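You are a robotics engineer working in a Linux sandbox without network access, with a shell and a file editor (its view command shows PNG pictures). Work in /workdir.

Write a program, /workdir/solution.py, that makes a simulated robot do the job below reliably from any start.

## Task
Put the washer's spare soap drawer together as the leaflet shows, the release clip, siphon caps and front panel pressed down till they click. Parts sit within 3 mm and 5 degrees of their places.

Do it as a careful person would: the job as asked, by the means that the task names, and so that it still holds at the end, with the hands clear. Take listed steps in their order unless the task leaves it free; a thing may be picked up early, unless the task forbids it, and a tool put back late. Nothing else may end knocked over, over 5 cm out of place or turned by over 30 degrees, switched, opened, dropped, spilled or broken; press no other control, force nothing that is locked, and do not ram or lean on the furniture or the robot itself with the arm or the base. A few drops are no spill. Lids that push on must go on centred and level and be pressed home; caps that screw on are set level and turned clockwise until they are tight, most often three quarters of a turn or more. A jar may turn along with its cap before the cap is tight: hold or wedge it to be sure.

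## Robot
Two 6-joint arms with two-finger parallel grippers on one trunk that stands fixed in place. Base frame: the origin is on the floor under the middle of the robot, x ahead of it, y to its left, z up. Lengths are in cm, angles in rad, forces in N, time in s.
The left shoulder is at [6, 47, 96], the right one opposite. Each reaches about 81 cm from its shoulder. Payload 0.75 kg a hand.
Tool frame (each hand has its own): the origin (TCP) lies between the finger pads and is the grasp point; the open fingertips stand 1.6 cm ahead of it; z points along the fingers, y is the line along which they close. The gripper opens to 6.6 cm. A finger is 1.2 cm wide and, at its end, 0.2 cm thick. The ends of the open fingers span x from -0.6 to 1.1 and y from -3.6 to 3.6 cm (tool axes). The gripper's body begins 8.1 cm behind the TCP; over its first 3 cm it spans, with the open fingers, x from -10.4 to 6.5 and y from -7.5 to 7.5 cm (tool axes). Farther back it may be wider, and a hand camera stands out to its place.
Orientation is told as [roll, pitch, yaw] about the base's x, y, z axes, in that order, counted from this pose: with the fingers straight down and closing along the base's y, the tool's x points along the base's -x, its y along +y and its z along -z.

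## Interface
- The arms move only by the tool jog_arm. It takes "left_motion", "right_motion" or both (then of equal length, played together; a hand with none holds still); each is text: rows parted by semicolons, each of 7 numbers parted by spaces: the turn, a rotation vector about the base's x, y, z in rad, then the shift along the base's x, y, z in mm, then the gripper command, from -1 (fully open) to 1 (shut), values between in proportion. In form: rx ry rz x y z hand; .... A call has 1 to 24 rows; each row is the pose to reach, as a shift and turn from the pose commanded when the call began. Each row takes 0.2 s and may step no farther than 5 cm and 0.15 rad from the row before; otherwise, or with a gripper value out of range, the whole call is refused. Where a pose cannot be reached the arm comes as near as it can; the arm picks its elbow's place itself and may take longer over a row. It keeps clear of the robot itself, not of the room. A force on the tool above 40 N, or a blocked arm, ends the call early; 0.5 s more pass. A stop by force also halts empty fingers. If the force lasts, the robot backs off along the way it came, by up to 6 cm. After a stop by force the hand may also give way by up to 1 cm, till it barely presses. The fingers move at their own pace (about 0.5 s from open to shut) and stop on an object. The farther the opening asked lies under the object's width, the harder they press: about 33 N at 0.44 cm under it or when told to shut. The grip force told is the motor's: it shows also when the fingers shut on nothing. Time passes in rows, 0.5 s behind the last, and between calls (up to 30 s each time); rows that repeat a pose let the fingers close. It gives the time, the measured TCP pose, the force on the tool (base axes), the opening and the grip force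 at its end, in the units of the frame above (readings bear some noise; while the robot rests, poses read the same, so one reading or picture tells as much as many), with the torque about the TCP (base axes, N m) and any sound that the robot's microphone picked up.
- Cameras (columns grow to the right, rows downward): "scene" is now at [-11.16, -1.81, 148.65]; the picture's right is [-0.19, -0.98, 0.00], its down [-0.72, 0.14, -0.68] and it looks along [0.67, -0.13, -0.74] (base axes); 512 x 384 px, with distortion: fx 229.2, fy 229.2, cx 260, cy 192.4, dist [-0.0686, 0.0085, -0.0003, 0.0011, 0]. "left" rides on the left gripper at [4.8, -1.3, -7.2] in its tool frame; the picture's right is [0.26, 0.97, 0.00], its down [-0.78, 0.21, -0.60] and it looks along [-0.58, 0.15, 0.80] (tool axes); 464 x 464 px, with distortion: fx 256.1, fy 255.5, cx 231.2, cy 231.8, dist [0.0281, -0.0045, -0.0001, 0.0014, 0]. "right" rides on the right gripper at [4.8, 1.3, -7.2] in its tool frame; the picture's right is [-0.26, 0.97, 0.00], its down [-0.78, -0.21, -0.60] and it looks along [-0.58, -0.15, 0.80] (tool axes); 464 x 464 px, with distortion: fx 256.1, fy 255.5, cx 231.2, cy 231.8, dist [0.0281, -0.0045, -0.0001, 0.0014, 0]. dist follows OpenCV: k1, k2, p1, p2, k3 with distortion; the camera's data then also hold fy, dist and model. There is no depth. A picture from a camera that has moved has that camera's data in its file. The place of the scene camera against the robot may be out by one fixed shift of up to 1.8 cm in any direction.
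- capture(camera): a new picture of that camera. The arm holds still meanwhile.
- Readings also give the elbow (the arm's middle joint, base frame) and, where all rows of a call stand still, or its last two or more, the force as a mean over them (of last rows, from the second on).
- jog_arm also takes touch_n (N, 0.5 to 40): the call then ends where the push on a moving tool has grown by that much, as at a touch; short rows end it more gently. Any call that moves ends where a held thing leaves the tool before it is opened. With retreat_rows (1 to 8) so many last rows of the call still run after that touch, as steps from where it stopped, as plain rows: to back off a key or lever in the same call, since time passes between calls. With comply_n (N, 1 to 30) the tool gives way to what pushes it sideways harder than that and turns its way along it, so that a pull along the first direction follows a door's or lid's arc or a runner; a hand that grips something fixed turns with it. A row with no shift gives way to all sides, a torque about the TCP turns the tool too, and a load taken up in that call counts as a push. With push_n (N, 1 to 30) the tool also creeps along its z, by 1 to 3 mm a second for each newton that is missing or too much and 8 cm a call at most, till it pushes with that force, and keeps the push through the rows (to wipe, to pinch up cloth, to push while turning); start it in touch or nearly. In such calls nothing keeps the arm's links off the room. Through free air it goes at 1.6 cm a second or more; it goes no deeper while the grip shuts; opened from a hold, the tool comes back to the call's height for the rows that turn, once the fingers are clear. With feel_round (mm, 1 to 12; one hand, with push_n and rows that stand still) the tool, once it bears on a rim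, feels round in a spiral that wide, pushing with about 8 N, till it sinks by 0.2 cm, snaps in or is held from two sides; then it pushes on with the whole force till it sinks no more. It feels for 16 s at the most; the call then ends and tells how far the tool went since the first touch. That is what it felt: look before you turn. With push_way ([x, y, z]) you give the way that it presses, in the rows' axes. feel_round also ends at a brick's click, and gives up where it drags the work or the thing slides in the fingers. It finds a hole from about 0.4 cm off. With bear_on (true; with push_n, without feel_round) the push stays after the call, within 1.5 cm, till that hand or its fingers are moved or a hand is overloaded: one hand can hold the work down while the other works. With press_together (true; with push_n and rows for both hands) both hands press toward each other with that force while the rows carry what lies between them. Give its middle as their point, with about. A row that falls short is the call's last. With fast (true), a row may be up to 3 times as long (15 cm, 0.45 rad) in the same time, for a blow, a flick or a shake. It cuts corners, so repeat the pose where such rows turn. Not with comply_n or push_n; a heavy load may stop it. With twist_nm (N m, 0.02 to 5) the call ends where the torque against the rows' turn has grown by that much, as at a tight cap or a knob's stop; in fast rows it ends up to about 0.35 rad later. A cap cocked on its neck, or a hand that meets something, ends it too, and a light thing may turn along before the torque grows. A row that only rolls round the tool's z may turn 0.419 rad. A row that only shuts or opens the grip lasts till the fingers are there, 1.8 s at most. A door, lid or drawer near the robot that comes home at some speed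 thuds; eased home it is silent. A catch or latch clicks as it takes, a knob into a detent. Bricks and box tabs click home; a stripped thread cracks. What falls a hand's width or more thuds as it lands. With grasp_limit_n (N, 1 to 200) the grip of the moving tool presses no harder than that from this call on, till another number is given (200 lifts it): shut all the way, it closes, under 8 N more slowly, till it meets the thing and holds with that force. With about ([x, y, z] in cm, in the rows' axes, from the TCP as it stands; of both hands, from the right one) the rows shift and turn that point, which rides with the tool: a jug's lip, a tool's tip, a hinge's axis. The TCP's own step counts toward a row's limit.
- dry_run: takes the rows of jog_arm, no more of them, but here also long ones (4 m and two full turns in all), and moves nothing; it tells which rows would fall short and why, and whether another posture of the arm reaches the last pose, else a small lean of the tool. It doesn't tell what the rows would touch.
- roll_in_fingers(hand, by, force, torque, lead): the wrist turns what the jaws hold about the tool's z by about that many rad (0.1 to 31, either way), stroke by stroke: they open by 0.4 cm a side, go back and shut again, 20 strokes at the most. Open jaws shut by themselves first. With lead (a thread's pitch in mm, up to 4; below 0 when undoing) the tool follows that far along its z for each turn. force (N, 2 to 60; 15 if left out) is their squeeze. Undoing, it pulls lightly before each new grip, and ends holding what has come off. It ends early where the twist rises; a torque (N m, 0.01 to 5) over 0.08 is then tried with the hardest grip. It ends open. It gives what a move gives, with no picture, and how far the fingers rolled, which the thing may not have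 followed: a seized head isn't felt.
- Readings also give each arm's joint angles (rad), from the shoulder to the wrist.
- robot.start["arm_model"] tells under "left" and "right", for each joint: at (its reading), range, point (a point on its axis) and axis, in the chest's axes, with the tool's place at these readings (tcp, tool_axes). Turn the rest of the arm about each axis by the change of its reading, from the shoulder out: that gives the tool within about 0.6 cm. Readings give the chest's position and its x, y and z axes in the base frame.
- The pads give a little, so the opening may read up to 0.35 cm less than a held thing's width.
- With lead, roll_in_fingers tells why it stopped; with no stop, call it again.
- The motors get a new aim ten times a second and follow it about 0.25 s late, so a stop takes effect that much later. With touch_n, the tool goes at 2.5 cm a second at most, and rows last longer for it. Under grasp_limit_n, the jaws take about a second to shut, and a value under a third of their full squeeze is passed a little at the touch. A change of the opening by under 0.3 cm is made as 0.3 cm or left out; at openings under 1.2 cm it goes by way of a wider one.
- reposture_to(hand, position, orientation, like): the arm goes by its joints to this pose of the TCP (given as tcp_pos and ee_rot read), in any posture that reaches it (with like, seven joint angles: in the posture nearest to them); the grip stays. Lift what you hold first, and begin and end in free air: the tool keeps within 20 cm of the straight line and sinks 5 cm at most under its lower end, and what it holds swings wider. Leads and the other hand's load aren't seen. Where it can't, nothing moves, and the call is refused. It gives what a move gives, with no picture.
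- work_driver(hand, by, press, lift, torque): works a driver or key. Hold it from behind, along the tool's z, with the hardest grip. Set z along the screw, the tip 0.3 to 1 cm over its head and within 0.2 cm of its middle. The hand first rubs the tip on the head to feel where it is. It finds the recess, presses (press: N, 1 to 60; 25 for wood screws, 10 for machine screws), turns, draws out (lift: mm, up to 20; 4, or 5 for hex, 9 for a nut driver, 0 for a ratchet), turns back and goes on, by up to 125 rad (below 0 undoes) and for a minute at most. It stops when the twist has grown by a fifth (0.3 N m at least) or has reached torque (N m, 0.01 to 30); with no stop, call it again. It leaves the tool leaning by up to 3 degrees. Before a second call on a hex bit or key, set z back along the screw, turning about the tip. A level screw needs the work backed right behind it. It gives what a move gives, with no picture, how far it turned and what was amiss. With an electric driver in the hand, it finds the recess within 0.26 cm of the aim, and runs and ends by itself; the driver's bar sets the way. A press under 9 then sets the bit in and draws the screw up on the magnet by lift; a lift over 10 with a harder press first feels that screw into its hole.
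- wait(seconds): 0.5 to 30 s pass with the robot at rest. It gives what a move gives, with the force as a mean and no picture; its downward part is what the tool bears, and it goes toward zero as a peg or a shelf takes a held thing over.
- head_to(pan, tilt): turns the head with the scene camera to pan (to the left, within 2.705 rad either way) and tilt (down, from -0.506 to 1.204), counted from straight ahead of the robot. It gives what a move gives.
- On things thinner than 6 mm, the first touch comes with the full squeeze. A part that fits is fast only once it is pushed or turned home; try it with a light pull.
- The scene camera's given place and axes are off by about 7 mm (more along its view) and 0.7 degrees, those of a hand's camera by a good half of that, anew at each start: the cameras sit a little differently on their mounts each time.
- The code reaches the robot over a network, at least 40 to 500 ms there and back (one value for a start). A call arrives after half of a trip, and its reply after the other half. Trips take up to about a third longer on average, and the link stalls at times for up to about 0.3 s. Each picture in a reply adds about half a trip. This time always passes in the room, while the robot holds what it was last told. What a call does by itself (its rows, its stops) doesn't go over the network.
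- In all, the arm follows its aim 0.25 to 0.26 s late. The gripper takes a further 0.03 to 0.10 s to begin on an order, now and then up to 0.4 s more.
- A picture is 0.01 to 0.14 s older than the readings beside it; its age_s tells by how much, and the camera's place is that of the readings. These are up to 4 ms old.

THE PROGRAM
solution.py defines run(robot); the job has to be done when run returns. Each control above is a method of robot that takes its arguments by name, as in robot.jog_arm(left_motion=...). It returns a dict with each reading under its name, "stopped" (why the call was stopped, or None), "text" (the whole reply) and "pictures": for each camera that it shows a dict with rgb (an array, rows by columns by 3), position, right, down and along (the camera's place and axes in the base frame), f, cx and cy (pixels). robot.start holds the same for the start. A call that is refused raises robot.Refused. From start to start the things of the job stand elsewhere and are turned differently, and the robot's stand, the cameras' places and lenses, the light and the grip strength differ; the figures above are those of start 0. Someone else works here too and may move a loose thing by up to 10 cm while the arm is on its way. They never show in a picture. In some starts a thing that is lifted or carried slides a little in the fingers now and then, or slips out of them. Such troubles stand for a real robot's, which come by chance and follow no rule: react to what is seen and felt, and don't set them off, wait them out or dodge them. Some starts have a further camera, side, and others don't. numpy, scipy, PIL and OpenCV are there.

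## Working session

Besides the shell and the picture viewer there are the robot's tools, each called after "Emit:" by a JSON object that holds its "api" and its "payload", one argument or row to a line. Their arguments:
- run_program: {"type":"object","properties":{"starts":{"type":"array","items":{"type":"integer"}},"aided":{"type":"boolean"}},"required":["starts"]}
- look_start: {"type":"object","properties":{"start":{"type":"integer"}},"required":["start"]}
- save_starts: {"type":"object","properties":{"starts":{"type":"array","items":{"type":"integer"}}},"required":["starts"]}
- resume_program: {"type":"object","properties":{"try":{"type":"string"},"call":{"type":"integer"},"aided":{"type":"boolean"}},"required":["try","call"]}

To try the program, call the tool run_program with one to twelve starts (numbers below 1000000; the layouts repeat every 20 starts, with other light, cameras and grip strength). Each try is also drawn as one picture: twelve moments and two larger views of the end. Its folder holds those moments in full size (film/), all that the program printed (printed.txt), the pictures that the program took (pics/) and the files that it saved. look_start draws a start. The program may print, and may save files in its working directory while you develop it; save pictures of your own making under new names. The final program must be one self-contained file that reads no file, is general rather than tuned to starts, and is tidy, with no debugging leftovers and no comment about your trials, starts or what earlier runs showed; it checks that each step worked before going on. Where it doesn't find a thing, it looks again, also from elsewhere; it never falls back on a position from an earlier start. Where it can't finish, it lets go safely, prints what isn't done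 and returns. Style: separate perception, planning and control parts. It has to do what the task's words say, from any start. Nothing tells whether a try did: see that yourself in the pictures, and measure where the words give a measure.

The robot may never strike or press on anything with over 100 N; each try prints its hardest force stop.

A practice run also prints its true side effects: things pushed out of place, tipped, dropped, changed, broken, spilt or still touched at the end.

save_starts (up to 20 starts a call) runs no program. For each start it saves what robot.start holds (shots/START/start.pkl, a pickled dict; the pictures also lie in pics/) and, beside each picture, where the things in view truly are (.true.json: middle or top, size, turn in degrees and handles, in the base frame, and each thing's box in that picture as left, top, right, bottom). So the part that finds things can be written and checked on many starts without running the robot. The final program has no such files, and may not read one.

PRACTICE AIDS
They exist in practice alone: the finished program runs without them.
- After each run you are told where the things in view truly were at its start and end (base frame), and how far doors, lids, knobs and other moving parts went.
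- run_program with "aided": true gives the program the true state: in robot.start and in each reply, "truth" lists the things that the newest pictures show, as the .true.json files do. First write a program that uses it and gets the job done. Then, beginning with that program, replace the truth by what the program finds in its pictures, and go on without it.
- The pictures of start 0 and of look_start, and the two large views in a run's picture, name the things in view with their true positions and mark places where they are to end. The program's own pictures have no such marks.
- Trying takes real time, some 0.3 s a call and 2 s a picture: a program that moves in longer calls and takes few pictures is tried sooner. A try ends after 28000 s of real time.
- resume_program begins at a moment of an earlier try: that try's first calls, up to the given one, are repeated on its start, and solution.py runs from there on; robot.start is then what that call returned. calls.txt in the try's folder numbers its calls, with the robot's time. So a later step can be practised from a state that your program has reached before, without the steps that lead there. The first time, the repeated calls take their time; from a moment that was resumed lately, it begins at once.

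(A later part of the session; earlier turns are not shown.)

```bash
cd /workdir && export OMP_NUM_THREADS=1 && (python3 tools/plansim.py 0 1 2 3 4 5 6 7 8 9 > /tmp/p1.txt 2>&1 & python3 tools/plansim.py 10 11 12 13 14 15 16 17 18 19 > /tmp/p2.txt 2>&1; wait; cat /tmp/p1.txt /tmp/p2.txt)
```

```text
0   dete 0.1[l10 l10 w1.4 d0.0]; rele 7.8[r20 r20 l30 l30 w2.4 d0.0]; soft 0.6[l0 l0 w4.3 d0.75]; blea 1.7[r10 r10 w4.3 d1.5]; soft 0.4[l20 l20 w1.8 d0.0]; blea 5.8[r10 r10 r30 r60 r10 r10 w1.8 d0.0]; fron 0.1[l0 l0 w1.4 d0.0]; 16s
1   SLIDE draw [0.  4.5] -12 [l10 w0.3 d0.0] dete 0.0[l0 l0 w1.4 d0.0]; rele 2.9[r20 r20 l0 l0 w2.4 d0.0]; soft 1.6[l20 l20 w4.3 d1.0]; blea 2.8[l30 l30 w0.3 d0.5]; soft 3.9[r30 r60 l10 l10 w1.8 d0.0]; blea 4.5[r30 r60 l30 l30 w1.8 d0.0]; fron 5.0[l45 l50 l20 l20 w1.4 d0.0]; 14s
2   dete 1.5[l20 l20 w3.2 d0.0]; rele 4.1[r10 r10 l30 l30 w3.2 d0.0]; soft 0.6[l0 l0 w4.3 d0.75]; blea 2.4[l10 l10 w0.3 d1.75]; soft 0.8[r30 r30 w1.8 d0.0]; blea 5.6[r0 r0 r30 r60 w1.8 d0.0]; fron 0.1[l0 l0 w1.4 d0.0]; 12s
3   dete 0.1[l10 l10 w1.4 d0.0]; rele 4.6[r20 r20 l30 l30 w2.4 d0.0]; soft 0.5[l0 l0 w4.3 d0.75]; blea 1.9[l10 l10 w4.3 d1.5]; soft 0.9[r30 r30 w1.8 d0.0]; blea 0.4[r20 r20 w1.8 d0.0]; fron 0.0[l0 l0 w1.4 d0.0]; 2s
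4   dete 1.1[l30 l30 w1.4 d0.0]; rele 0.7[r20 r20 w3.2 d0.0]; SLIDE draw [-3.  0.] 24 [l20 w0.3 d0.0] soft 2.5[l10 l10 w0.3 d0.5]; blea 5.2[r0 r0 l20 l20 w0.3 d0.5]; soft 0.5[r20 r20 w1.8 d0.0]; blea 7.3[r0 r0 r30 r60 r30 r30 w1.8 d0.0]; fron 4.0[r0 r0 l30 l30 w1.4 d0.0]; 21s
5   dete 0.4[l10 l10 w1.4 d0.0]; rele 5.7[r20 r20 l40 l40 w2.4 d0.0]; soft 0.6[l10 l10 w4.3 d0.75]; blea 2.1[r20 r20 w4.3 d1.5]; soft 0.2[l10 l10 w1.8 d0.0]; blea 0.4[r20 r20 w1.8 d0.0]; fron 0.1[l0 l0 w1.4 d0.0]; 3s
6   dete 0.0[l0 l0 w1.4 d0.0]; rele 4.3[r20 r20 l20 l20 w2.4 d0.0]; soft 2.1[l0 l0 w0.3 d0.5]; blea 2.3[r20 r20 w4.3 d1.5]; soft 2.5[r40 r40 w1.8 d0.0]; blea 5.7[r0 r0 r30 r60 l10 l10 w1.8 d0.0]; fron 0.3[l10 l10 w1.4 d0.0]; 10s
7   dete 0.6[l20 l20 w1.4 d0.0]; rele 14.3[r30 r30 l0 l0 l50 l50 w2.4 d0.0]; soft 0.8[l10 l10 w4.3 d0.75]; blea 1.7[r10 r10 w4.3 d1.5]; soft 0.5[r20 r20 w1.8 d0.0]; blea 5.5[r0 r0 r30 r60 r10 r10 w1.8 d0.0]; fron 0.2[r10 r10 w1.4 d0.0]; 13s
8   aside fron[r5 r5 w1.9 d0.0] SLIDE draw [-12.    4.5] 0 [l20 w0.3 d0.0] dete 0.6[l0 l0 w1.4 d0.0]; rele 7.4[r10 r10 l20 l20 w2.4 d0.0]; soft 0.7[l10 l10 w4.3 d0.75]; blea 1.7[r10 r10 w4.3 d1.5]; soft 0.5[r20 r20 w1.8 d0.0]; blea 0.1[r10 r10 w1.8 d0.0]; fron 4.7[r45 r50 r20 r20 w1.4 d0.0]; 26s
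9   dete 3.4[l30 l30 w3.2 d0.0]; rele 1.7[r30 r30 w3.2 d0.0]; soft 1.6[l0 l0 w4.3 d0.25]; blea 1.9[l10 l10 w4.3 d1.5]; soft 1.1[l30 l30 w1.8 d0.0]; blea 2.1[r40 r40 w1.8 d0.0]; fron 0.0[l0 l0 w1.4 d0.0]; 3s
10   aside siph[r0 r0 w1.8 d0.0] SLIDE draw [-1.5 -3. ] 12 [r20 w0.3 d0.0] dete 1.2[l30 l30 w1.4 d0.0]; rele 5.6[r20 r20 r40 r40 w2.4 d0.0]; soft 4.6[l10 l10 r10 r10 w4.3 d0.25]; blea 1.6[r0 r0 w4.3 d1.5]; soft 0.2[r10 r10 w1.8 d0.0]; blea 0.0[r0 r0 w1.8 d0.0]; fron 0.1[r10 r10 w1.4 d0.0]; 34s
11   dete 5.1[l0 l0 r40 r40 w1.4 d0.0]; rele 4.2[r10 r10 r20 r20 w3.2 d0.0]; soft 1.4[l20 l20 w4.3 d0.5]; blea 3.4[r30 r30 w0.3 d0.5]; soft 1.6[r30 r30 w1.8 d0.0]; blea 0.9[r30 r30 w1.8 d0.0]; fron 0.8[l10 l10 w1.4 d0.0]; 3s
12   dete 0.0[l0 l0 w1.4 d0.0]; rele 6.3[r30 r30 l30 l30 w3.2 d0.0]; soft 0.5[l0 l0 w4.3 d0.75]; blea 2.6[l10 l10 w0.3 d1.75]; soft 1.9[l40 l40 w1.8 d0.0]; blea 5.6[r0 r0 r30 r60 l10 l10 w1.8 d0.0]; fron 0.1[l0 l0 w1.4 d0.0]; 10s
13   dete 0.5[l20 l20 w1.4 d0.0]; rele 12.3[r10 r10 l0 l0 l50 l50 w2.4 d0.0]; soft 2.2[l0 l0 w0.3 d1.5]; blea 1.9[r10 r10 w4.3 d1.5]; soft 0.6[r20 r20 w1.8 d0.0]; blea 0.1[r10 r10 w1.8 d0.0]; fron 0.1[l0 l0 w1.4 d0.0]; 5s
14   dete 1.6[l20 l20 w3.2 d0.0]; rele 4.5[r10 r10 r30 r30 w3.2 d0.0]; soft 0.8[l10 l10 w4.3 d0.75]; blea 1.8[r10 r10 w4.3 d1.5]; soft 0.3[r10 r10 w1.8 d0.0]; blea 0.0[r0 r0 w1.8 d0.0]; fron 0.3[r10 r10 w1.4 d0.0]; 4s
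15   dete 0.0[l0 l0 w1.4 d0.0]; ROOM SLIDE draw [0. 6.] 0 [l0 w0.3 d0.0] rele 2.7[l40 l40 w3.2 d0.0]; soft 0.9[l10 l10 w4.3 d0.75]; blea 1.9[l10 l10 w0.3 d0.5]; soft 0.1[l10 l10 w1.8 d0.0]; blea 6.4[l30 l30 r30 r60 l10 l10 w1.8 d0.0]; fron 4.6[l35 l60 l0 l0 w1.4 d0.0]; 16s
16   dete 0.1[l10 l10 w1.4 d0.0]; rele 5.8[r10 r10 l20 l20 w2.4 d0.0]; soft 0.5[l0 l0 w4.3 d0.75]; blea 2.1[r20 r20 w4.3 d1.5]; soft 0.9[r30 r30 w1.8 d0.0]; blea 0.3[r10 r10 w1.8 d0.0]; fron 0.0[l0 l0 w1.4 d0.0]; 3s
17   SLIDE draw [-3.  0.] -12 [r10 w0.3 d0.0] dete 3.8[l10 l10 r30 r30 w1.4 d0.0]; rele 1.6[r30 r30 w3.2 d0.0]; soft 1.6[l20 l20 w4.3 d1.0]; blea 1.6[r0 r0 w4.3 d1.5]; soft 0.1[r10 r10 w1.8 d0.0]; blea 0.0[r0 r0 w1.8 d0.0]; fron 5.8[r45 r50 r0 r0 w1.4 d0.0]; 13s
18   SLIDE draw [-3.  -1.5] -24 [l20 w0.3 d0.0] dete 4.5[l40 l40 w3.2 d0.0]; rele 1.6[r30 r30 w3.2 d0.0]; soft 2.1[l10 l10 w4.3 d0.25]; blea 1.9[r10 r10 w0.3 d0.5]; soft 0.7[r20 r20 w1.8 d0.0]; blea 0.1[r10 r10 w1.8 d0.0]; fron 7.1[l5 l5 l45 l50 l0 l0 w1.4 d0.0]; 14s
19   dete 0.0[l0 l0 w1.4 d0.0]; rele 4.7[r20 r20 l30 l30 w2.4 d0.0]; soft 1.6[l20 l20 w4.3 d1.0]; blea 5.8[r0 r0 l30 l30 w0.3 d0.5]; soft 1.1[l30 l30 w1.8 d0.0]; blea 6.4[r0 r0 r30 r60 w1.8 d0.0]; fron 6.2[l45 l50 r20 r20 w1.4 d0.0]; 9s
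```

Emit:
{"api": "run_program", "payload": {
  "starts": [80,81,98,99,88,95,66,69,73,77,87,93],
  "aided": true
}}

```text
start 80: the program ran to its end; ended at 667 s after 369 calls; force stops 0; side effects: none; picture: runs/022_start80/film.png
truly, at the start (base frame, cm): soap drawer body middle [48.7, 5.2, 76.4], turned -88.0 degrees; softener insert middle [30.8, 21.6, 75.9], turned 63.0 degrees; bleach insert middle [36.9, -14.0, 75.9], turned 108.0 degrees; liquid detergent gate middle [53.0, 20.1, 76.8], turned 124.0 degrees; siphon cap middle [39.1, -6.9, 76.4], turned -20.0 degrees; siphon cap middle [52.9, -10.0, 74.9], turned 0.0 degrees; release clip middle [58.7, -15.0, 75.1], turned -35.0 degrees; drawer front panel middle [30.5, 1.1, 77.6], turned -89.0 degrees; almond nougat box middle [35.0, 35.0, 75.3], turned -88.0 degrees; saffron tin middle [49.5, 35.5, 75.2], turned -95.0 degrees; olive soap box middle [34.0, 43.8, 75.7], turned -88.0 degrees; sewing kit tin middle [48.0, 44.0, 75.2], turned -92.0 degrees
truly, at the end (base frame, cm): soap drawer body middle [48.7, 5.3, 76.4], turned -88.0 degrees; softener insert middle [44.0, 3.8, 76.9], turned -88.0 degrees; bleach insert middle [42.8, -1.0, 76.9], turned -88.0 degrees; liquid detergent gate middle [51.9, 10.1, 77.2], turned 92.0 degrees; siphon cap middle [46.3, 3.9, 78.0], turned -3.0 degrees; siphon cap middle [44.0, -0.9, 78.0], turned -38.0 degrees; release clip middle [55.1, 4.1, 77.7], turned 91.0 degrees; drawer front panel middle [37.8, 4.9, 77.7], turned -88.0 degrees; olive soap box middle [34.0, 43.8, 75.7], turned -88.0 degrees; almond nougat box middle [35.0, 35.0, 75.3], turned -88.0 degrees; brown parcel carton right bottom flap middle [32.0, 59.0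, 74.5], turned to -0.0 degrees (shut 90.0, open 0.0); sewing kit tin middle [48.0, 44.0, 75.2], turned -92.0 degrees; saffron tin middle [49.5, 35.5, 75.2], turned -95.0 degrees; brown parcel carton back bottom flap middle [31.6, 62.5, 75.2], turned to 0.0 degrees (shut 90.0, open 0.0); brown parcel carton back wall middle [41.0, 62.5, 75.2], turned to 178.0 degrees (shut 90.0, open 0.0); brown parcel carton back top flap middle [50.4, 62.5, 75.2], turned to 0.0 degrees (shut 90.0, open 0.0)
truly, parts that move: brown parcel carton right bottom flap turns from 90 (shut) to 0 (open) degrees: -0 at the start, -0 to -0 on the way, -0 at the end; brown parcel carton back wall turns from 90 (shut) to 0 (open) degrees: 178 at the start, 178 to 178 on the way, 178 at the end; brown parcel carton back top flap turns from 90 (shut) to 0 (open) degrees: 0 at the start, 0 to 0 on the way, 0 at the end; brown parcel carton back bottom flap turns from 90 (shut) to 0 (open) degrees: 0 at the start, 0 to 0 on the way, 0 at the end; brown parcel carton right wall turns from 90 (shut) to 0 (open) degrees: 2 at the start, 2 to 2 on the way, 2 at the end
calls 370 pics 67 cpu 70

start 81: the program ran to its end; ended at 871 s after 435 calls; force stops 0; side effects: none; picture: runs/022_start81/film.png
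truly, at the start (base frame, cm): soap drawer body middle [55.5, 11.8, 76.4], turned 3.0 degrees; softener insert middle [39.9, 22.4, 75.9], turned -43.0 degrees; bleach insert middle [34.4, -12.5, 75.9], turned -84.0 degrees; liquid detergent gate middle [40.5, 8.9, 76.8], turned 106.0 degrees; siphon cap middle [43.0, -11.8, 74.9], turned -105.0 degrees; siphon cap middle [53.6, -14.2, 74.9], turned -100.0 degrees; release clip middle [50.5, -3.2, 75.1], turned 90.0 degrees; drawer front panel middle [31.1, 3.4, 75.2], turned 89.0 degrees; almond nougat box middle [35.0, 35.0, 75.3], turned -88.0 degrees
truly, at the end (base frame, cm): soap drawer body middle [54.0, 14.8, 76.4], turned -9.0 degrees; softener insert middle [54.6, 9.8, 76.9], turned -9.0 degrees; bleach insert middle [58.9, 8.0, 76.9], turned -9.0 degrees; liquid detergent gate middle [49.9, 18.8, 77.2], turned 171.0 degrees; siphon cap middle [54.9, 12.2, 78.0], turned -38.0 degrees; siphon cap middle [59.1, 9.1, 78.0], turned -51.0 degrees; release clip middle [56.3, 20.9, 77.7], turned 172.0 degrees; drawer front panel middle [52.2, 4.0, 77.7], turned -9.0 degrees; olive soap box middle [34.0, 43.8, 75.7], turned -88.0 degrees; almond nougat box middle [35.0, 35.0, 75.3], turned -88.0 degrees; brown parcel carton right bottom flap middle [32.0, 59.0, 74.5], turned to -0.0 degrees (shut 90.0, open 0.0); sewing kit tin middle [48.0, 44.0, 75.2], turned -92.0 degrees; saffron tin middle [49.5, 35.5, 75.2], turned -95.0 degrees; brown parcel carton back bottom flap middle [31.6, 62.5, 75.2], turned to 0.0 degrees (shut 90.0, open 0.0); brown parcel carton right wall middle [41.0, 59.0, 74.5], turned to 2.0 degrees (shut 90.0, open 0.0); brown parcel carton back wall middle [41.0, 62.5, 75.2], turned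 to 178.0 degrees (shut 90.0, open 0.0)
truly, parts that move: brown parcel carton right top flap turns from 90 (shut) to 0 (open) degrees: -0 at the start, -0 to -0 on the way, -0 at the end; brown parcel carton right wall turns from 90 (shut) to 0 (open) degrees: 2 at the start, 2 to 2 on the way, 2 at the end; brown parcel carton back top flap turns from 90 (shut) to 0 (open) degrees: 0 at the start, 0 to 0 on the way, 0 at the end; brown parcel carton back wall turns from 90 (shut) to 0 (open) degrees: 178 at the start, 178 to 178 on the way, 178 at the end; brown parcel carton right bottom flap turns from 90 (shut) to 0 (open) degrees: -0 at the start, -0 to -0 on the way, -0 at the end; brown parcel carton back bottom flap turns from 90 (shut) to 0 (open) degrees: 0 at the start, 0 to 0 on the way, 0 at the end
calls 436 pics 76 cpu 82

start 98: the program ran to its end; ended at 827 s after 436 calls; force stops 0; side effects: none; picture: runs/022_start98/film.png
truly, at the start (base frame, cm): soap drawer body middle [56.7, 0.4, 76.4], turned -100.0 degrees; softener insert middle [45.6, 21.2, 75.9], turned -94.0 degrees; bleach insert middle [39.3, -9.6, 75.9], turned -116.0 degrees; liquid detergent gate middle [57.8, 21.9, 76.8], turned 111.0 degrees; siphon cap middle [46.3, -12.5, 76.4], turned 12.0 degrees; siphon cap middle [47.1, -17.4, 76.4], turned 26.0 degrees; release clip middle [60.7, -17.5, 75.1], turned -96.0 degrees; drawer front panel middle [35.3, 5.5, 75.2], turned 72.0 degrees; almond nougat box middle [40.0, 30.0, 75.3], turned -88.0 degrees; saffron tin middle [54.5, 30.5, 75.2], turned -95.0 degrees; olive soap box middle [39.0, 38.8, 75.7], turned -88.0 degrees; sewing kit tin middle [53.0, 39.0, 75.2], turned -92.0 degrees
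truly, at the end (base frame, cm): soap drawer body middle [53.1, -0.7, 76.4], turned -122.0 degrees; softener insert middle [48.3, 0.8, 76.9], turned -122.0 degrees; bleach insert middle [44.9, -2.6, 76.9], turned -122.0 degrees; liquid detergent gate middle [58.5, 1.5, 77.2], turned 58.0 degrees; siphon cap middle [45.8, -3.2, 78.0], turned -6.0 degrees; siphon cap middle [50.3, -0.5, 78.0], turned -79.0 degrees; release clip middle [57.8, -5.2, 77.7], turned -122.0 degrees; drawer front panel middle [43.9, 5.1, 77.7], turned -122.0 degrees; olive soap box middle [39.0, 38.8, 75.7], turned -88.0 degrees; almond nougat box middle [40.0, 30.0, 75.3], turned -88.0 degrees; brown parcel carton right bottom flap middle [37.0, 54.0, 74.5], turned to -0.0 degrees (shut 90.0, open 0.0); brown parcel carton back bottom flap middle [36.6, 57.5, 75.2], turned to 0.0 degrees (shut 90.0, open 0.0); sewing kit tin middle [53.0, 39.0, 75.2], turned -92.0 degrees; brown parcel carton back wall middle [46.0, 57.5, 75.2], turned to 178.0 degrees (shut 90.0, open 0.0); saffron tin middle [54.5, 30.5, 75.2], turned -95.0 degrees
truly, parts that move: brown parcel carton right bottom flap turns from 90 (shut) to 0 (open) degrees: -0 at the start, -0 to -0 on the way, -0 at the end; brown parcel carton back wall turns from 90 (shut) to 0 (open) degrees: 178 at the start, 178 to 178 on the way, 178 at the end; brown parcel carton back top flap turns from 90 (shut) to 0 (open) degrees: 0 at the start, 0 to 0 on the way, 0 at the end; brown parcel carton right wall turns from 90 (shut) to 0 (open) degrees: 2 at the start, 2 to 2 on the way, 2 at the end; brown parcel carton right top flap turns from 90 (shut) to 0 (open) degrees: -0 at the start, -0 to -0 on the way, -0 at the end; brown parcel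 carton back bottom flap turns from 90 (shut) to 0 (open) degrees: 0 at the start, 0 to 0 on the way, 0 at the end
softener insert: the softener insert does not go in
calls 437 pics 85 cpu 83

start 99: the program ran to its end; ended at 896 s after 479 calls; force stops 0; side effects: none; picture: runs/022_start99/film.png
truly, at the start (base frame, cm): soap drawer body middle [50.2, 6.6, 76.4], turned 0.0 degrees; softener insert middle [33.1, 19.2, 75.9], turned 139.0 degrees; bleach insert middle [34.7, -14.4, 75.9], turned 170.0 degrees; liquid detergent gate middle [47.8, 24.2, 76.8], turned 170.0 degrees; siphon cap middle [43.1, -7.0, 76.4], turned -15.0 degrees; siphon cap middle [46.4, -13.4, 74.9], turned 75.0 degrees; release clip middle [58.5, -14.4, 75.1], turned -120.0 degrees; drawer front panel middle [30.4, 1.4, 75.2], turned 105.0 degrees; almond nougat box middle [35.0, 35.0, 75.3], turned -88.0 degrees; saffron tin middle [49.5, 35.5, 75.2], turned -95.0 degrees; olive soap box middle [34.0, 43.8, 75.7], turned -88.0 degrees; sewing kit tin middle [48.0, 44.0, 75.2], turned -92.0 degrees; soap drawer leaflet middle [74.9, 14.5, 87.3], turned -85.0 degrees
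truly, at the end (base frame, cm): soap drawer body middle [49.9, 6.4, 76.4], turned -1.0 degrees; softener insert middle [51.2, 1.6, 76.9], turned -1.0 degrees; bleach insert middle [55.9, 0.3, 76.9], turned -1.0 degrees; liquid detergent gate middle [45.3, 9.9, 77.2], turned -1.0 degrees; siphon cap middle [51.2, 4.0, 78.0], turned 15.0 degrees; siphon cap middle [55.9, 1.5, 78.0], turned -93.0 degrees; release clip middle [51.3, 12.7, 77.7], turned 0.0 degrees; drawer front panel middle [49.8, -4.5, 77.7], turned -1.0 degrees; olive soap box middle [34.0, 43.8, 75.7], turned -88.0 degrees; almond nougat box middle [35.0, 35.0, 75.3], turned -88.0 degrees; sewing kit tin middle [48.0, 44.0, 75.2], turned -92.0 degrees; saffron tin middle [49.5, 35.5, 75.2], turned -95.0 degrees; brown parcel carton back bottom flap middle [31.6, 62.5, 75.2], turned to 0.0 degrees (shut 90.0, open 0.0); brown parcel carton back wall middle [41.0, 62.5, 75.2], turned to 178.0 degrees (shut 90.0, open 0.0); brown parcel carton back top flap middle [50.4, 62.5, 75.2], turned to 0.0 degrees (shut 90.0, open 0.0)
truly, parts that move: brown parcel carton back wall turns from 90 (shut) to 0 (open) degrees: 178 at the start, 178 to 178 on the way, 178 at the end; brown parcel carton back top flap turns from 90 (shut) to 0 (open) degrees: 0 at the start, 0 to 0 on the way, 0 at the end; brown parcel carton back bottom flap turns from 90 (shut) to 0 (open) degrees: 0 at the start, 0 to 0 on the way, 0 at the end; brown parcel carton right top flap turns from 90 (shut) to 0 (open) degrees: -0 at the start, -0 to -0 on the way, -0 at the end; brown parcel carton right wall turns from 90 (shut) to 0 (open) degrees: 2 at the start, 2 to 2 on the way, 2 at the end; brown parcel carton right bottom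 flap turns from 90 (shut) to 0 (open) degrees: -0 at the start, -0 to -0 on the way, -0 at the end
front panel: the front panel is no longer there
calls 480 pics 81 cpu 75

start 88: the program ran to its end; ended at 661 s after 387 calls; force stops 0; side effects: none; picture: runs/022_start88/film.png
truly, at the start (base frame, cm): soap drawer body middle [57.0, 1.9, 76.4], turned -99.0 degrees; softener insert middle [53.9, 20.6, 75.9], turned -75.0 degrees; bleach insert middle [44.9, -18.6, 75.9], turned -166.0 degrees; liquid detergent gate middle [32.5, 14.4, 76.8], turned 88.0 degrees; siphon cap middle [55.0, -13.9, 76.4], turned 0.0 degrees; siphon cap middle [57.9, -20.1, 76.4], turned -33.0 degrees; release clip middle [60.0, -15.2, 75.1], turned 142.0 degrees; drawer front panel middle [39.4, -0.5, 75.2], turned 89.0 degrees; almond nougat box middle [40.0, 30.0, 75.3], turned -88.0 degrees; saffron tin middle [54.5, 30.5, 75.2], turned -95.0 degrees; olive soap box middle [39.0, 38.8, 75.7], turned -88.0 degrees
truly, at the end (base frame, cm): soap drawer body middle [44.7, 7.7, 76.4], turned -100.0 degrees; softener insert middle [39.8, 7.2, 76.9], turned -100.0 degrees; bleach insert middle [37.8, 2.8, 76.9], turned -100.0 degrees; liquid detergent gate middle [48.8, 11.8, 77.2], turned -100.0 degrees; siphon cap middle [38.9, 2.6, 78.0], turned 20.0 degrees; siphon cap middle [42.1, 6.8, 78.0], turned 18.0 degrees; release clip middle [50.8, 5.4, 77.7], turned -99.0 degrees; drawer front panel middle [34.0, 9.5, 77.7], turned -99.0 degrees; olive soap box middle [39.0, 38.8, 75.7], turned -88.0 degrees; almond nougat box middle [40.0, 30.0, 75.3], turned -88.0 degrees; brown parcel carton right bottom flap middle [37.0, 54.0, 74.5], turned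 to -0.0 degrees (shut 90.0, open 0.0); brown parcel carton back bottom flap middle [36.6, 57.5, 75.2], turned to 0.0 degrees (shut 90.0, open 0.0); sewing kit tin middle [53.0, 39.0, 75.2], turned -92.0 degrees; brown parcel carton back wall middle [46.0, 57.5, 75.2], turned to 178.0 degrees (shut 90.0, open 0.0); saffron tin middle [54.5, 30.5, 75.2], turned -95.0 degrees
truly, parts that move: brown parcel carton right top flap turns from 90 (shut) to 0 (open) degrees: -0 at the start, -0 to -0 on the way, -0 at the end; brown parcel carton right bottom flap turns from 90 (shut) to 0 (open) degrees: -0 at the start, -0 to -0 on the way, -0 at the end; brown parcel carton back top flap turns from 90 (shut) to 0 (open) degrees: 0 at the start, 0 to 0 on the way, 0 at the end; brown parcel carton back wall turns from 90 (shut) to 0 (open) degrees: 178 at the start, 178 to 178 on the way, 178 at the end; brown parcel carton back bottom flap turns from 90 (shut) to 0 (open) degrees: 0 at the start, 0 to 0 on the way, 0 at the end; brown parcel carton right wall turns from 90 (shut) to 0 (open) degrees: 2 at the start, 2 to 2 on the way, 2 at the end
calls 388 pics 70 cpu 90

start 95: the program ran to its end; ended at 774 s after 458 calls; force stops 0; side effects: none; picture: runs/022_start95/film.png
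truly, at the start (base frame, cm): soap drawer body middle [50.2, 17.5, 76.4], turned -90.0 degrees; softener insert middle [26.8, 21.4, 75.9], turned 18.0 degrees; bleach insert middle [39.6, -4.8, 75.9], turned 82.0 degrees; liquid detergent gate middle [43.5, 35.5, 76.8], turned -116.0 degrees; siphon cap middle [48.1, 3.7, 76.4], turned -31.0 degrees; siphon cap middle [53.4, 2.2, 74.9], turned -68.0 degrees; release clip middle [60.4, 4.5, 75.1], turned 152.0 degrees; drawer front panel middle [34.4, 12.3, 75.2], turned 87.0 degrees; almond nougat box middle [35.0, 45.0, 75.3], turned -88.0 degrees; saffron tin middle [49.5, 45.5, 75.2], turned -95.0 degrees; soap drawer leaflet middle [75.8, 19.8, 87.3], turned -92.0 degrees; olive soap box middle [34.0, 53.8, 75.7], turned -88.0 degrees; sewing kit tin middle [48.0, 54.0, 75.2], turned -92.0 degrees
truly, at the end (base frame, cm): soap drawer body middle [49.8, 23.5, 76.4], turned -91.0 degrees; softener insert middle [45.0, 22.3, 76.9], turned -91.0 degrees; bleach insert middle [43.6, 17.6, 76.9], turned -91.0 degrees; liquid detergent gate middle [53.2, 28.2, 77.2], turned 89.0 degrees; siphon cap middle [47.4, 22.2, 78.0], turned -31.0 degrees; siphon cap middle [44.8, 17.6, 78.0], turned -17.0 degrees; release clip middle [56.1, 22.1, 77.7], turned 90.0 degrees; drawer front panel middle [38.9, 23.7, 77.7], turned -91.0 degrees; almond nougat box middle [35.0, 45.0, 75.3], turned -88.0 degrees; olive soap box middle [34.0, 53.8, 75.7], turned -88.0 degrees; saffron tin middle [49.5, 45.5, 75.2], turned -95.0 degrees; sewing kit tin middle [48.0, 54.0, 75.2], turned -92.0 degrees
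truly, parts that move: brown parcel carton right top flap turns from 90 (shut) to 0 (open) degrees: -0 at the start, -0 to -0 on the way, -0 at the end; brown parcel carton right wall turns from 90 (shut) to 0 (open) degrees: 2 at the start, 2 to 2 on the way, 2 at the end; brown parcel carton back top flap turns from 90 (shut) to 0 (open) degrees: 0 at the start, 0 to 0 on the way, 0 at the end; brown parcel carton back wall turns from 90 (shut) to 0 (open) degrees: 178 at the start, 178 to 178 on the way, 178 at the end; brown parcel carton back bottom flap turns from 90 (shut) to 0 (open) degrees: 0 at the start, 0 to 0 on the way, 0 at the end; brown parcel carton right bottom flap turns from 90 (shut) to 0 (open) degrees: -0 at the start, -0 to -0 on the way, -0 at the end
front panel: stopped in row 5 (left hand): the held thing left the tool; the commanded pose is now the measured one
front panel: stopped in row 7 (left hand): the held thing left the tool; the commanded pose is now the measured one
calls 459 pics 81 cpu 86

start 66: the program ran to its end; ended at 842 s after 407 calls; force stops 0; side effects: none; picture: runs/022_start66/film.png
truly, at the start (base frame, cm): soap drawer body middle [48.8, 12.5, 76.4], turned -68.0 degrees; softener insert middle [27.1, -2.7, 75.9], turned -158.0 degrees; bleach insert middle [33.5, -13.6, 75.9], turned 112.0 degrees; liquid detergent gate middle [31.2, 21.0, 76.8], turned 119.0 degrees; siphon cap middle [40.5, -5.2, 74.9], turned 36.0 degrees; siphon cap middle [59.4, -12.9, 76.4], turned 21.0 degrees; release clip middle [52.4, -8.2, 75.1], turned 174.0 degrees; drawer front panel middle [33.3, 5.0, 77.6], turned -90.0 degrees; almond nougat box middle [35.0, 35.0, 75.3], turned -88.0 degrees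; saffron tin middle [49.5, 35.5, 75.2], turned -95.0 degrees; olive soap box middle [34.0, 43.8, 75.7], turned -88.0 degrees; sewing kit tin middle [48.0, 44.0, 75.2], turned -92.0 degrees; soap drawer leaflet middle [74.2, 8.5, 87.3], turned -88.0 degrees
truly, at the end (base frame, cm): soap drawer body middle [48.1, 12.6, 76.4], turned -68.0 degrees; softener insert middle [44.1, 9.6, 76.9], turned -68.0 degrees; bleach insert middle [44.9, 4.8, 76.9], turned -68.0 degrees; liquid detergent gate middle [49.4, 18.3, 77.2], turned 112.0 degrees; siphon cap middle [46.0, 5.2, 78.0], turned -106.0 degrees; siphon cap middle [46.3, 10.5, 78.0], turned -165.0 degrees; release clip middle [54.5, 13.8, 77.7], turned 112.0 degrees; drawer front panel middle [38.1, 8.5, 77.7], turned -68.0 degrees; olive soap box middle [34.0, 43.8, 75.7], turned -88.0 degrees; almond nougat box middle [35.0, 35.0, 75.3], turned -88.0 degrees; sewing kit tin middle [48.0, 44.0, 75.2], turned -92.0 degrees; saffron tin middle [49.5, 35.5, 75.2], turned -95.0 degrees; brown parcel carton back bottom flap middle [31.6, 62.5, 75.2], turned to 0.0 degrees (shut 90.0, open 0.0); brown parcel carton back wall middle [41.0, 62.5, 75.2], turned to 178.0 degrees (shut 90.0, open 0.0)
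truly, parts that move: brown parcel carton back top flap turns from 90 (shut) to 0 (open) degrees: 0 at the start, 0 to 0 on the way, 0 at the end; brown parcel carton right bottom flap turns from 90 (shut) to 0 (open) degrees: -0 at the start, -0 to -0 on the way, -0 at the end; brown parcel carton right top flap turns from 90 (shut) to 0 (open) degrees: -0 at the start, -0 to -0 on the way, -0 at the end; brown parcel carton back wall turns from 90 (shut) to 0 (open) degrees: 178 at the start, 178 to 178 on the way, 178 at the end; brown parcel carton back bottom flap turns from 90 (shut) to 0 (open) degrees: 0 at the start, 0 to 0 on the way, 0 at the end; brown parcel carton right wall turns from 90 (shut) to 0 (open) degrees: 2 at the start, 2 to 2 on the way, 2 at the end
calls 408 pics 75 cpu 77

start 69: the program ran to its end; ended at 544 s after 312 calls; force stops 0; side effects: none; picture: runs/022_start69/film.png
truly, at the start (base frame, cm): soap drawer body middle [51.2, 7.1, 76.4], turned -163.0 degrees; softener insert middle [27.6, 10.9, 75.9], turned -167.0 degrees; bleach insert middle [29.5, -9.1, 75.9], turned 12.0 degrees; liquid detergent gate middle [40.9, 24.8, 76.8], turned 89.0 degrees; siphon cap middle [44.0, -9.5, 76.4], turned 9.0 degrees; siphon cap middle [45.9, -14.0, 76.4], turned 32.0 degrees; release clip middle [60.9, -9.0, 75.1], turned -127.0 degrees; drawer front panel middle [34.7, 9.6, 77.6], turned -87.0 degrees; almond nougat box middle [35.0, 35.0, 75.3], turned -88.0 degrees; saffron tin middle [49.5, 35.5, 75.2], turned -95.0 degrees; olive soap box middle [34.0, 43.8, 75.7], turned -88.0 degrees
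truly, at the end (base frame, cm): soap drawer body middle [50.8, 7.4, 76.4], turned -162.0 degrees; softener insert middle [48.0, 11.6, 76.9], turned -162.0 degrees; bleach insert middle [43.2, 11.2, 76.9], turned -162.0 degrees; liquid detergent gate middle [56.3, 5.6, 77.2], turned -163.0 degrees; siphon cap middle [48.8, 9.3, 78.0], turned 56.0 degrees; siphon cap middle [43.6, 10.1, 78.0], turned -54.0 degrees; release clip middle [51.5, 0.9, 77.7], turned -162.0 degrees; drawer front panel middle [47.5, 17.7, 77.7], turned -162.0 degrees; olive soap box middle [34.0, 43.8, 75.7], turned -88.0 degrees; almond nougat box middle [35.0, 35.0, 75.3], turned -88.0 degrees; sewing kit tin middle [48.0, 44.0, 75.2], turned -92.0 degrees; saffron tin middle [49.5, 35.5, 75.2], turned -95.0 degrees; brown parcel carton back bottom flap middle [31.6, 62.5, 75.2], turned to 0.0 degrees (shut 90.0, open 0.0); brown parcel carton back wall middle [41.0, 62.5, 75.2], turned to 178.0 degrees (shut 90.0, open 0.0); brown parcel carton back top flap middle [50.4, 62.5, 75.2], turned to 0.0 degrees (shut 90.0, open 0.0)
truly, parts that move: brown parcel carton right top flap turns from 90 (shut) to 0 (open) degrees: -0 at the start, -0 to -0 on the way, -0 at the end; brown parcel carton right wall turns from 90 (shut) to 0 (open) degrees: 2 at the start, 2 to 2 on the way, 2 at the end; brown parcel carton back top flap turns from 90 (shut) to 0 (open) degrees: 0 at the start, 0 to 0 on the way, 0 at the end; brown parcel carton back wall turns from 90 (shut) to 0 (open) degrees: 178 at the start, 178 to 178 on the way, 178 at the end; brown parcel carton back bottom flap turns from 90 (shut) to 0 (open) degrees: 0 at the start, 0 to 0 on the way, 0 at the end
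calls 313 pics 62 cpu 63

start 73: the program ran to its end; ended at 734 s after 399 calls; force stops 0; side effects: none; picture: runs/022_start73/film.png
truly, at the start (base frame, cm): soap drawer body middle [50.1, 3.1, 76.4], turned -92.0 degrees; softener insert middle [25.4, 9.7, 75.9], turned 173.0 degrees; bleach insert middle [36.4, -12.7, 75.9], turned -97.0 degrees; liquid detergent gate middle [44.9, 21.1, 76.8], turned -15.0 degrees; siphon cap middle [44.0, -12.6, 76.4], turned -14.0 degrees; siphon cap middle [50.9, -12.5, 76.4], turned -11.0 degrees; release clip middle [56.8, -12.3, 75.1], turned 127.0 degrees; drawer front panel middle [32.5, 4.0, 77.6], turned -83.0 degrees; almond nougat box middle [35.0, 35.0, 75.3], turned -88.0 degrees; saffron tin middle [49.5, 35.5, 75.2], turned -95.0 degrees; olive soap box middle [34.0, 43.8, 75.7], turned -88.0 degrees; sewing kit tin middle [48.0, 44.0, 75.2], turned -92.0 degrees; soap drawer leaflet middle [75.1, 10.8, 87.3], turned -90.0 degrees
truly, at the end (base frame, cm): soap drawer body middle [49.7, 3.4, 76.4], turned -93.0 degrees; softener insert middle [44.8, 2.3, 76.9], turned -93.0 degrees; bleach insert middle [43.5, -2.3, 76.9], turned -93.0 degrees; liquid detergent gate middle [53.4, 7.9, 77.2], turned 87.0 degrees; siphon cap middle [44.6, -2.4, 78.0], turned -1.0 degrees; siphon cap middle [47.2, 2.2, 78.0], turned 1.0 degrees; release clip middle [56.0, 1.8, 77.7], turned -94.0 degrees; drawer front panel middle [38.9, 4.0, 77.7], turned -93.0 degrees; almond nougat box middle [35.0, 35.0, 75.3], turned -88.0 degrees; sewing kit tin middle [48.0, 44.0, 75.2], turned -92.0 degrees; saffron tin middle [49.5, 35.5, 75.2], turned -95.0 degrees
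truly, parts that move: brown parcel carton back bottom flap turns from 90 (shut) to 0 (open) degrees: 0 at the start, 0 to 0 on the way, 0 at the end; brown parcel carton right wall turns from 90 (shut) to 0 (open) degrees: 2 at the start, 2 to 2 on the way, 2 at the end; brown parcel carton back wall turns from 90 (shut) to 0 (open) degrees: 178 at the start, 178 to 178 on the way, 178 at the end; brown parcel carton right top flap turns from 90 (shut) to 0 (open) degrees: -0 at the start, -0 to -0 on the way, -0 at the end; brown parcel carton back top flap turns from 90 (shut) to 0 (open) degrees: 0 at the start, 0 to 0 on the way, 0 at the end
softener insert: the drawer's body is no longer there
calls 400 pics 74 cpu 69

start 77: the program ran to its end; ended at 661 s after 373 calls; force stops 0; side effects: none; picture: runs/022_start77/film.png
truly, at the start (base frame, cm): soap drawer body middle [53.3, -4.9, 76.4], turned -93.0 degrees; softener insert middle [34.6, 15.0, 75.9], turned -52.0 degrees; bleach insert middle [39.2, -20.8, 75.9], turned -84.0 degrees; liquid detergent gate middle [54.3, 11.7, 76.8], turned 20.0 degrees; siphon cap middle [50.3, -17.6, 76.4], turned -3.0 degrees; siphon cap middle [48.3, -25.0, 76.4], turned -22.0 degrees; release clip middle [55.3, -20.6, 75.1], turned 105.0 degrees; drawer front panel middle [32.4, -6.8, 75.2], turned 81.0 degrees; almond nougat box middle [35.0, 25.0, 75.3], turned -88.0 degrees; saffron tin middle [49.5, 25.5, 75.2], turned -95.0 degrees; olive soap box middle [34.0, 33.8, 75.7], turned -88.0 degrees; sewing kit tin middle [48.0, 34.0, 75.2], turned -92.0 degrees; soap drawer leaflet middle [77.0, 2.2, 87.3], turned -90.0 degrees
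truly, at the end (base frame, cm): soap drawer body middle [52.5, -5.3, 76.4], turned -93.0 degrees; softener insert middle [47.7, -6.3, 76.9], turned -93.0 degrees; bleach insert middle [46.3, -10.9, 76.9], turned -93.0 degrees; liquid detergent gate middle [56.2, -0.7, 77.2], turned 87.0 degrees; siphon cap middle [47.5, -10.9, 78.0], turned 23.0 degrees; siphon cap middle [50.1, -6.5, 78.0], turned -26.0 degrees; release clip middle [58.8, -6.9, 77.7], turned 86.0 degrees; drawer front panel middle [41.7, -4.7, 77.7], turned -93.0 degrees; olive soap box middle [34.0, 33.8, 75.7], turned -88.0 degrees; brown parcel carton back bottom flap middle [31.6, 52.5, 75.2], turned to 0.0 degrees (shut 90.0, open 0.0); almond nougat box middle [35.0, 25.0, 75.3], turned -88.0 degrees; brown parcel carton back wall middle [41.0, 52.5, 75.2], turned to 178.0 degrees (shut 90.0, open 0.0); sewing kit tin middle [48.0, 34.0, 75.2], turned -92.0 degrees; saffron tin middle [49.5, 25.5, 75.2], turned -95.0 degrees; brown parcel carton back top flap middle [50.4, 52.5, 75.2], turned to 0.0 degrees (shut 90.0, open 0.0); brown parcel carton front bottom flap middle [31.6, 69.5, 74.2], turned to 0.0 degrees (shut 90.0, open 0.0)
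truly, parts that move: brown parcel carton right top flap turns from 90 (shut) to 0 (open) degrees: -0 at the start, -0 to -0 on the way, -0 at the end; brown parcel carton right wall turns from 90 (shut) to 0 (open) degrees: 2 at the start, 2 to 2 on the way, 2 at the end; brown parcel carton back top flap turns from 90 (shut) to 0 (open) degrees: 0 at the start, 0 to 0 on the way, 0 at the end; brown parcel carton back bottom flap turns from 90 (shut) to 0 (open) degrees: 0 at the start, 0 to 0 on the way, 0 at the end; brown parcel carton back wall turns from 90 (shut) to 0 (open) degrees: 178 at the start, 178 to 178 on the way, 178 at the end; brown parcel carton front bottom flap turns from 90 (shut) to 0 (open) degrees: 0 at the start, 0 to 0 on the way, 0 at the end
calls 374 pics 69 cpu 66

start 87: the program ran to its end; ended at 720 s after 398 calls; force stops 0; side effects: none; picture: runs/022_start87/film.png
truly, at the start (base frame, cm): soap drawer body middle [50.1, 2.7, 76.4], turned -92.0 degrees; softener insert middle [31.5, 18.3, 75.9], turned -115.0 degrees; bleach insert middle [30.7, -13.7, 75.9], turned 168.0 degrees; liquid detergent gate middle [51.3, 21.5, 76.8], turned -20.0 degrees; siphon cap middle [42.9, -9.2, 76.4], turned 26.0 degrees; siphon cap middle [48.7, -14.7, 74.9], turned 29.0 degrees; release clip middle [62.3, -12.1, 75.1], turned 110.0 degrees; drawer front panel middle [34.1, 1.7, 77.6], turned -75.0 degrees; almond nougat box middle [35.0, 35.0, 75.3], turned -88.0 degrees; saffron tin middle [49.5, 35.5, 75.2], turned -95.0 degrees; olive soap box middle [34.0, 43.8, 75.7], turned -88.0 degrees; sewing kit tin middle [48.0, 44.0, 75.2], turned -92.0 degrees
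truly, at the end (base frame, cm): soap drawer body middle [49.2, 2.6, 76.4], turned -91.0 degrees; softener insert middle [44.3, 1.3, 76.9], turned -91.0 degrees; bleach insert middle [43.1, -3.4, 76.9], turned -91.0 degrees; liquid detergent gate middle [52.6, 7.3, 77.2], turned -91.0 degrees; siphon cap middle [46.7, 1.3, 78.0], turned 11.0 degrees; siphon cap middle [44.3, -3.4, 78.0], turned -34.0 degrees; release clip middle [55.5, 1.2, 77.7], turned -90.0 degrees; drawer front panel middle [38.3, 2.8, 77.7], turned -91.0 degrees; olive soap box middle [34.0, 43.8, 75.7], turned -88.0 degrees; almond nougat box middle [35.0, 35.0, 75.3], turned -88.0 degrees; brown parcel carton right bottom flap middle [32.0, 59.0, 74.5], turned to -0.0 degrees (shut 90.0, open 0.0); sewing kit tin middle [48.0, 44.0, 75.2], turned -92.0 degrees; saffron tin middle [49.5, 35.5, 75.2], turned -95.0 degrees; brown parcel carton back bottom flap middle [31.6, 62.5, 75.2], turned to 0.0 degrees (shut 90.0, open 0.0); brown parcel carton back wall middle [41.0, 62.5, 75.2], turned to 178.0 degrees (shut 90.0, open 0.0); brown parcel carton back top flap middle [50.4, 62.5, 75.2], turned to 0.0 degrees (shut 90.0, open 0.0)
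truly, parts that move: brown parcel carton right bottom flap turns from 90 (shut) to 0 (open) degrees: -0 at the start, -0 to -0 on the way, -0 at the end; brown parcel carton back bottom flap turns from 90 (shut) to 0 (open) degrees: 0 at the start, 0 to 0 on the way, 0 at the end; brown parcel carton back wall turns from 90 (shut) to 0 (open) degrees: 178 at the start, 178 to 178 on the way, 178 at the end; brown parcel carton back top flap turns from 90 (shut) to 0 (open) degrees: 0 at the start, 0 to 0 on the way, 0 at the end; brown parcel carton right wall turns from 90 (shut) to 0 (open) degrees: 2 at the start, 2 to 2 on the way, 2 at the end; brown parcel carton right top flap turns from 90 (shut) to 0 (open) degrees: -0 at the start, -0 to -0 on the way, -0 at the end
calls 399 pics 71 cpu 76

start 93: the program ran to its end; ended at 646 s after 357 calls; force stops 0; side effects: none; picture: runs/022_start93/film.png
truly, at the start (base frame, cm): soap drawer body middle [50.1, 3.1, 76.4], turned -92.0 degrees; softener insert middle [25.4, 9.7, 75.9], turned 173.0 degrees; bleach insert middle [36.4, -12.7, 75.9], turned -97.0 degrees; liquid detergent gate middle [44.9, 21.1, 76.8], turned -15.0 degrees; siphon cap middle [44.0, -12.6, 76.4], turned -14.0 degrees; siphon cap middle [50.9, -12.5, 76.4], turned -11.0 degrees; release clip middle [56.8, -12.3, 75.1], turned 127.0 degrees; drawer front panel middle [32.5, 4.0, 77.6], turned -83.0 degrees; almond nougat box middle [35.0, 35.0, 75.3], turned -88.0 degrees
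truly, at the end (base frame, cm): soap drawer body middle [49.6, 3.1, 76.4], turned -93.0 degrees; softener insert middle [44.8, 2.0, 76.9], turned -93.0 degrees; bleach insert middle [43.3, -2.6, 76.9], turned -93.0 degrees; liquid detergent gate middle [53.2, 7.7, 77.2], turned 87.0 degrees; siphon cap middle [44.5, -2.7, 78.0], turned -5.0 degrees; siphon cap middle [47.1, 1.9, 78.0], turned -1.0 degrees; release clip middle [55.9, 1.5, 77.7], turned -94.0 degrees; drawer front panel middle [38.7, 3.6, 77.7], turned -93.0 degrees; olive soap box middle [34.0, 43.8, 75.7], turned -88.0 degrees; almond nougat box middle [35.0, 35.0, 75.3], turned -88.0 degrees; sewing kit tin middle [48.0, 44.0, 75.2], turned -92.0 degrees; saffron tin middle [49.5, 35.5, 75.2], turned -95.0 degrees; brown parcel carton back bottom flap middle [31.6, 62.5, 75.2], turned to 0.0 degrees (shut 90.0, open 0.0); brown parcel carton back wall middle [41.0, 62.5, 75.2], turned to 178.0 degrees (shut 90.0, open 0.0); brown parcel carton back top flap middle [50.4, 62.5, 75.2], turned to 0.0 degrees (shut 90.0, open 0.0)
truly, parts that move: brown parcel carton right top flap turns from 90 (shut) to 0 (open) degrees: -0 at the start, -0 to -0 on the way, -0 at the end; brown parcel carton back wall turns from 90 (shut) to 0 (open) degrees: 178 at the start, 178 to 178 on the way, 178 at the end; brown parcel carton back top flap turns from 90 (shut) to 0 (open) degrees: 0 at the start, 0 to 0 on the way, 0 at the end; brown parcel carton back bottom flap turns from 90 (shut) to 0 (open) degrees: 0 at the start, 0 to 0 on the way, 0 at the end; brown parcel carton right wall turns from 90 (shut) to 0 (open) degrees: 2 at the start, 2 to 2 on the way, 2 at the end
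calls 358 pics 64 cpu 64
```

```bash
cd /workdir && python3 tools/chk.py '022*'; cat tools/tr.sh; cp -r src src_022
```

```text
022_start66 t 842.1 worst 0.14 ok snaps 4 thud 0 blocked 1 tips 0 stops 0
022_start69 t 543.5 worst 0.10 ok snaps 4 thud 0 blocked 0 tips 1 stops 0
022_start73 t 733.4 worst 0.11 ok snaps 4 thud 0 blocked 0 tips 0 stops 0
      !! softener insert: the drawer's body is no longer there
022_start77 t 660.7 worst 0.20 ok snaps 4 thud 0 blocked 0 tips 0 stops 0
022_start80 t 666.6 worst 0.15 ok snaps 4 thud 0 blocked 0 tips 0 stops 0
022_start81 t 870.5 worst 0.11 ok snaps 4 thud 0 blocked 0 tips 0 stops 0
      slide drawer body [-1.5  3. ] 12.0
022_start87 t 719.5 worst 0.11 ok snaps 4 thud 0 blocked 0 tips 0 stops 0
022_start88 t 660.5 worst 0.11 ok snaps 4 thud 0 blocked 0 tips 0 stops 0
      slide drawer body [-12.   6.] 0.0
      slide drawer body [-12.   6.] 0.0
022_start93 t 646.3 worst 0.08 ok snaps 4 thud 0 blocked 0 tips 0 stops 0
022_start95 t 774.0 worst 0.10 ok snaps 4 thud 0 blocked 0 tips 0 stops 4
      slide drawer body [0. 6.] 0.0
      !! front panel: stopped in row 5 (left hand): the held thing left the tool; the commanded pose is now the measured one
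      !! front panel: stopped in row 7 (left hand): the held thing left the tool; the commanded pose is now the measured one
022_start98 t 827.0 worst 0.07 ok snaps 4 thud 0 blocked 6 tips 0 stops 0
      slide drawer body [-3.  -1.5] 24.0
      !! softener insert: the softener insert does not go in
022_start99 t 895.5 worst 0.11 ok snaps 4 thud 0 blocked 0 tips 0 stops 0
      !! front panel: the front panel is no longer there
#!/bin/sh
# tr.sh run [from-pattern] : condensed trace
grep -v "^    \[\|held 0\|pic$\|  fits\|  body \|   settle" /workdir/runs/$1/trace.txt | cut -c1-125 | awk -v pat="$2" '$0~pat{p=1} p'
```

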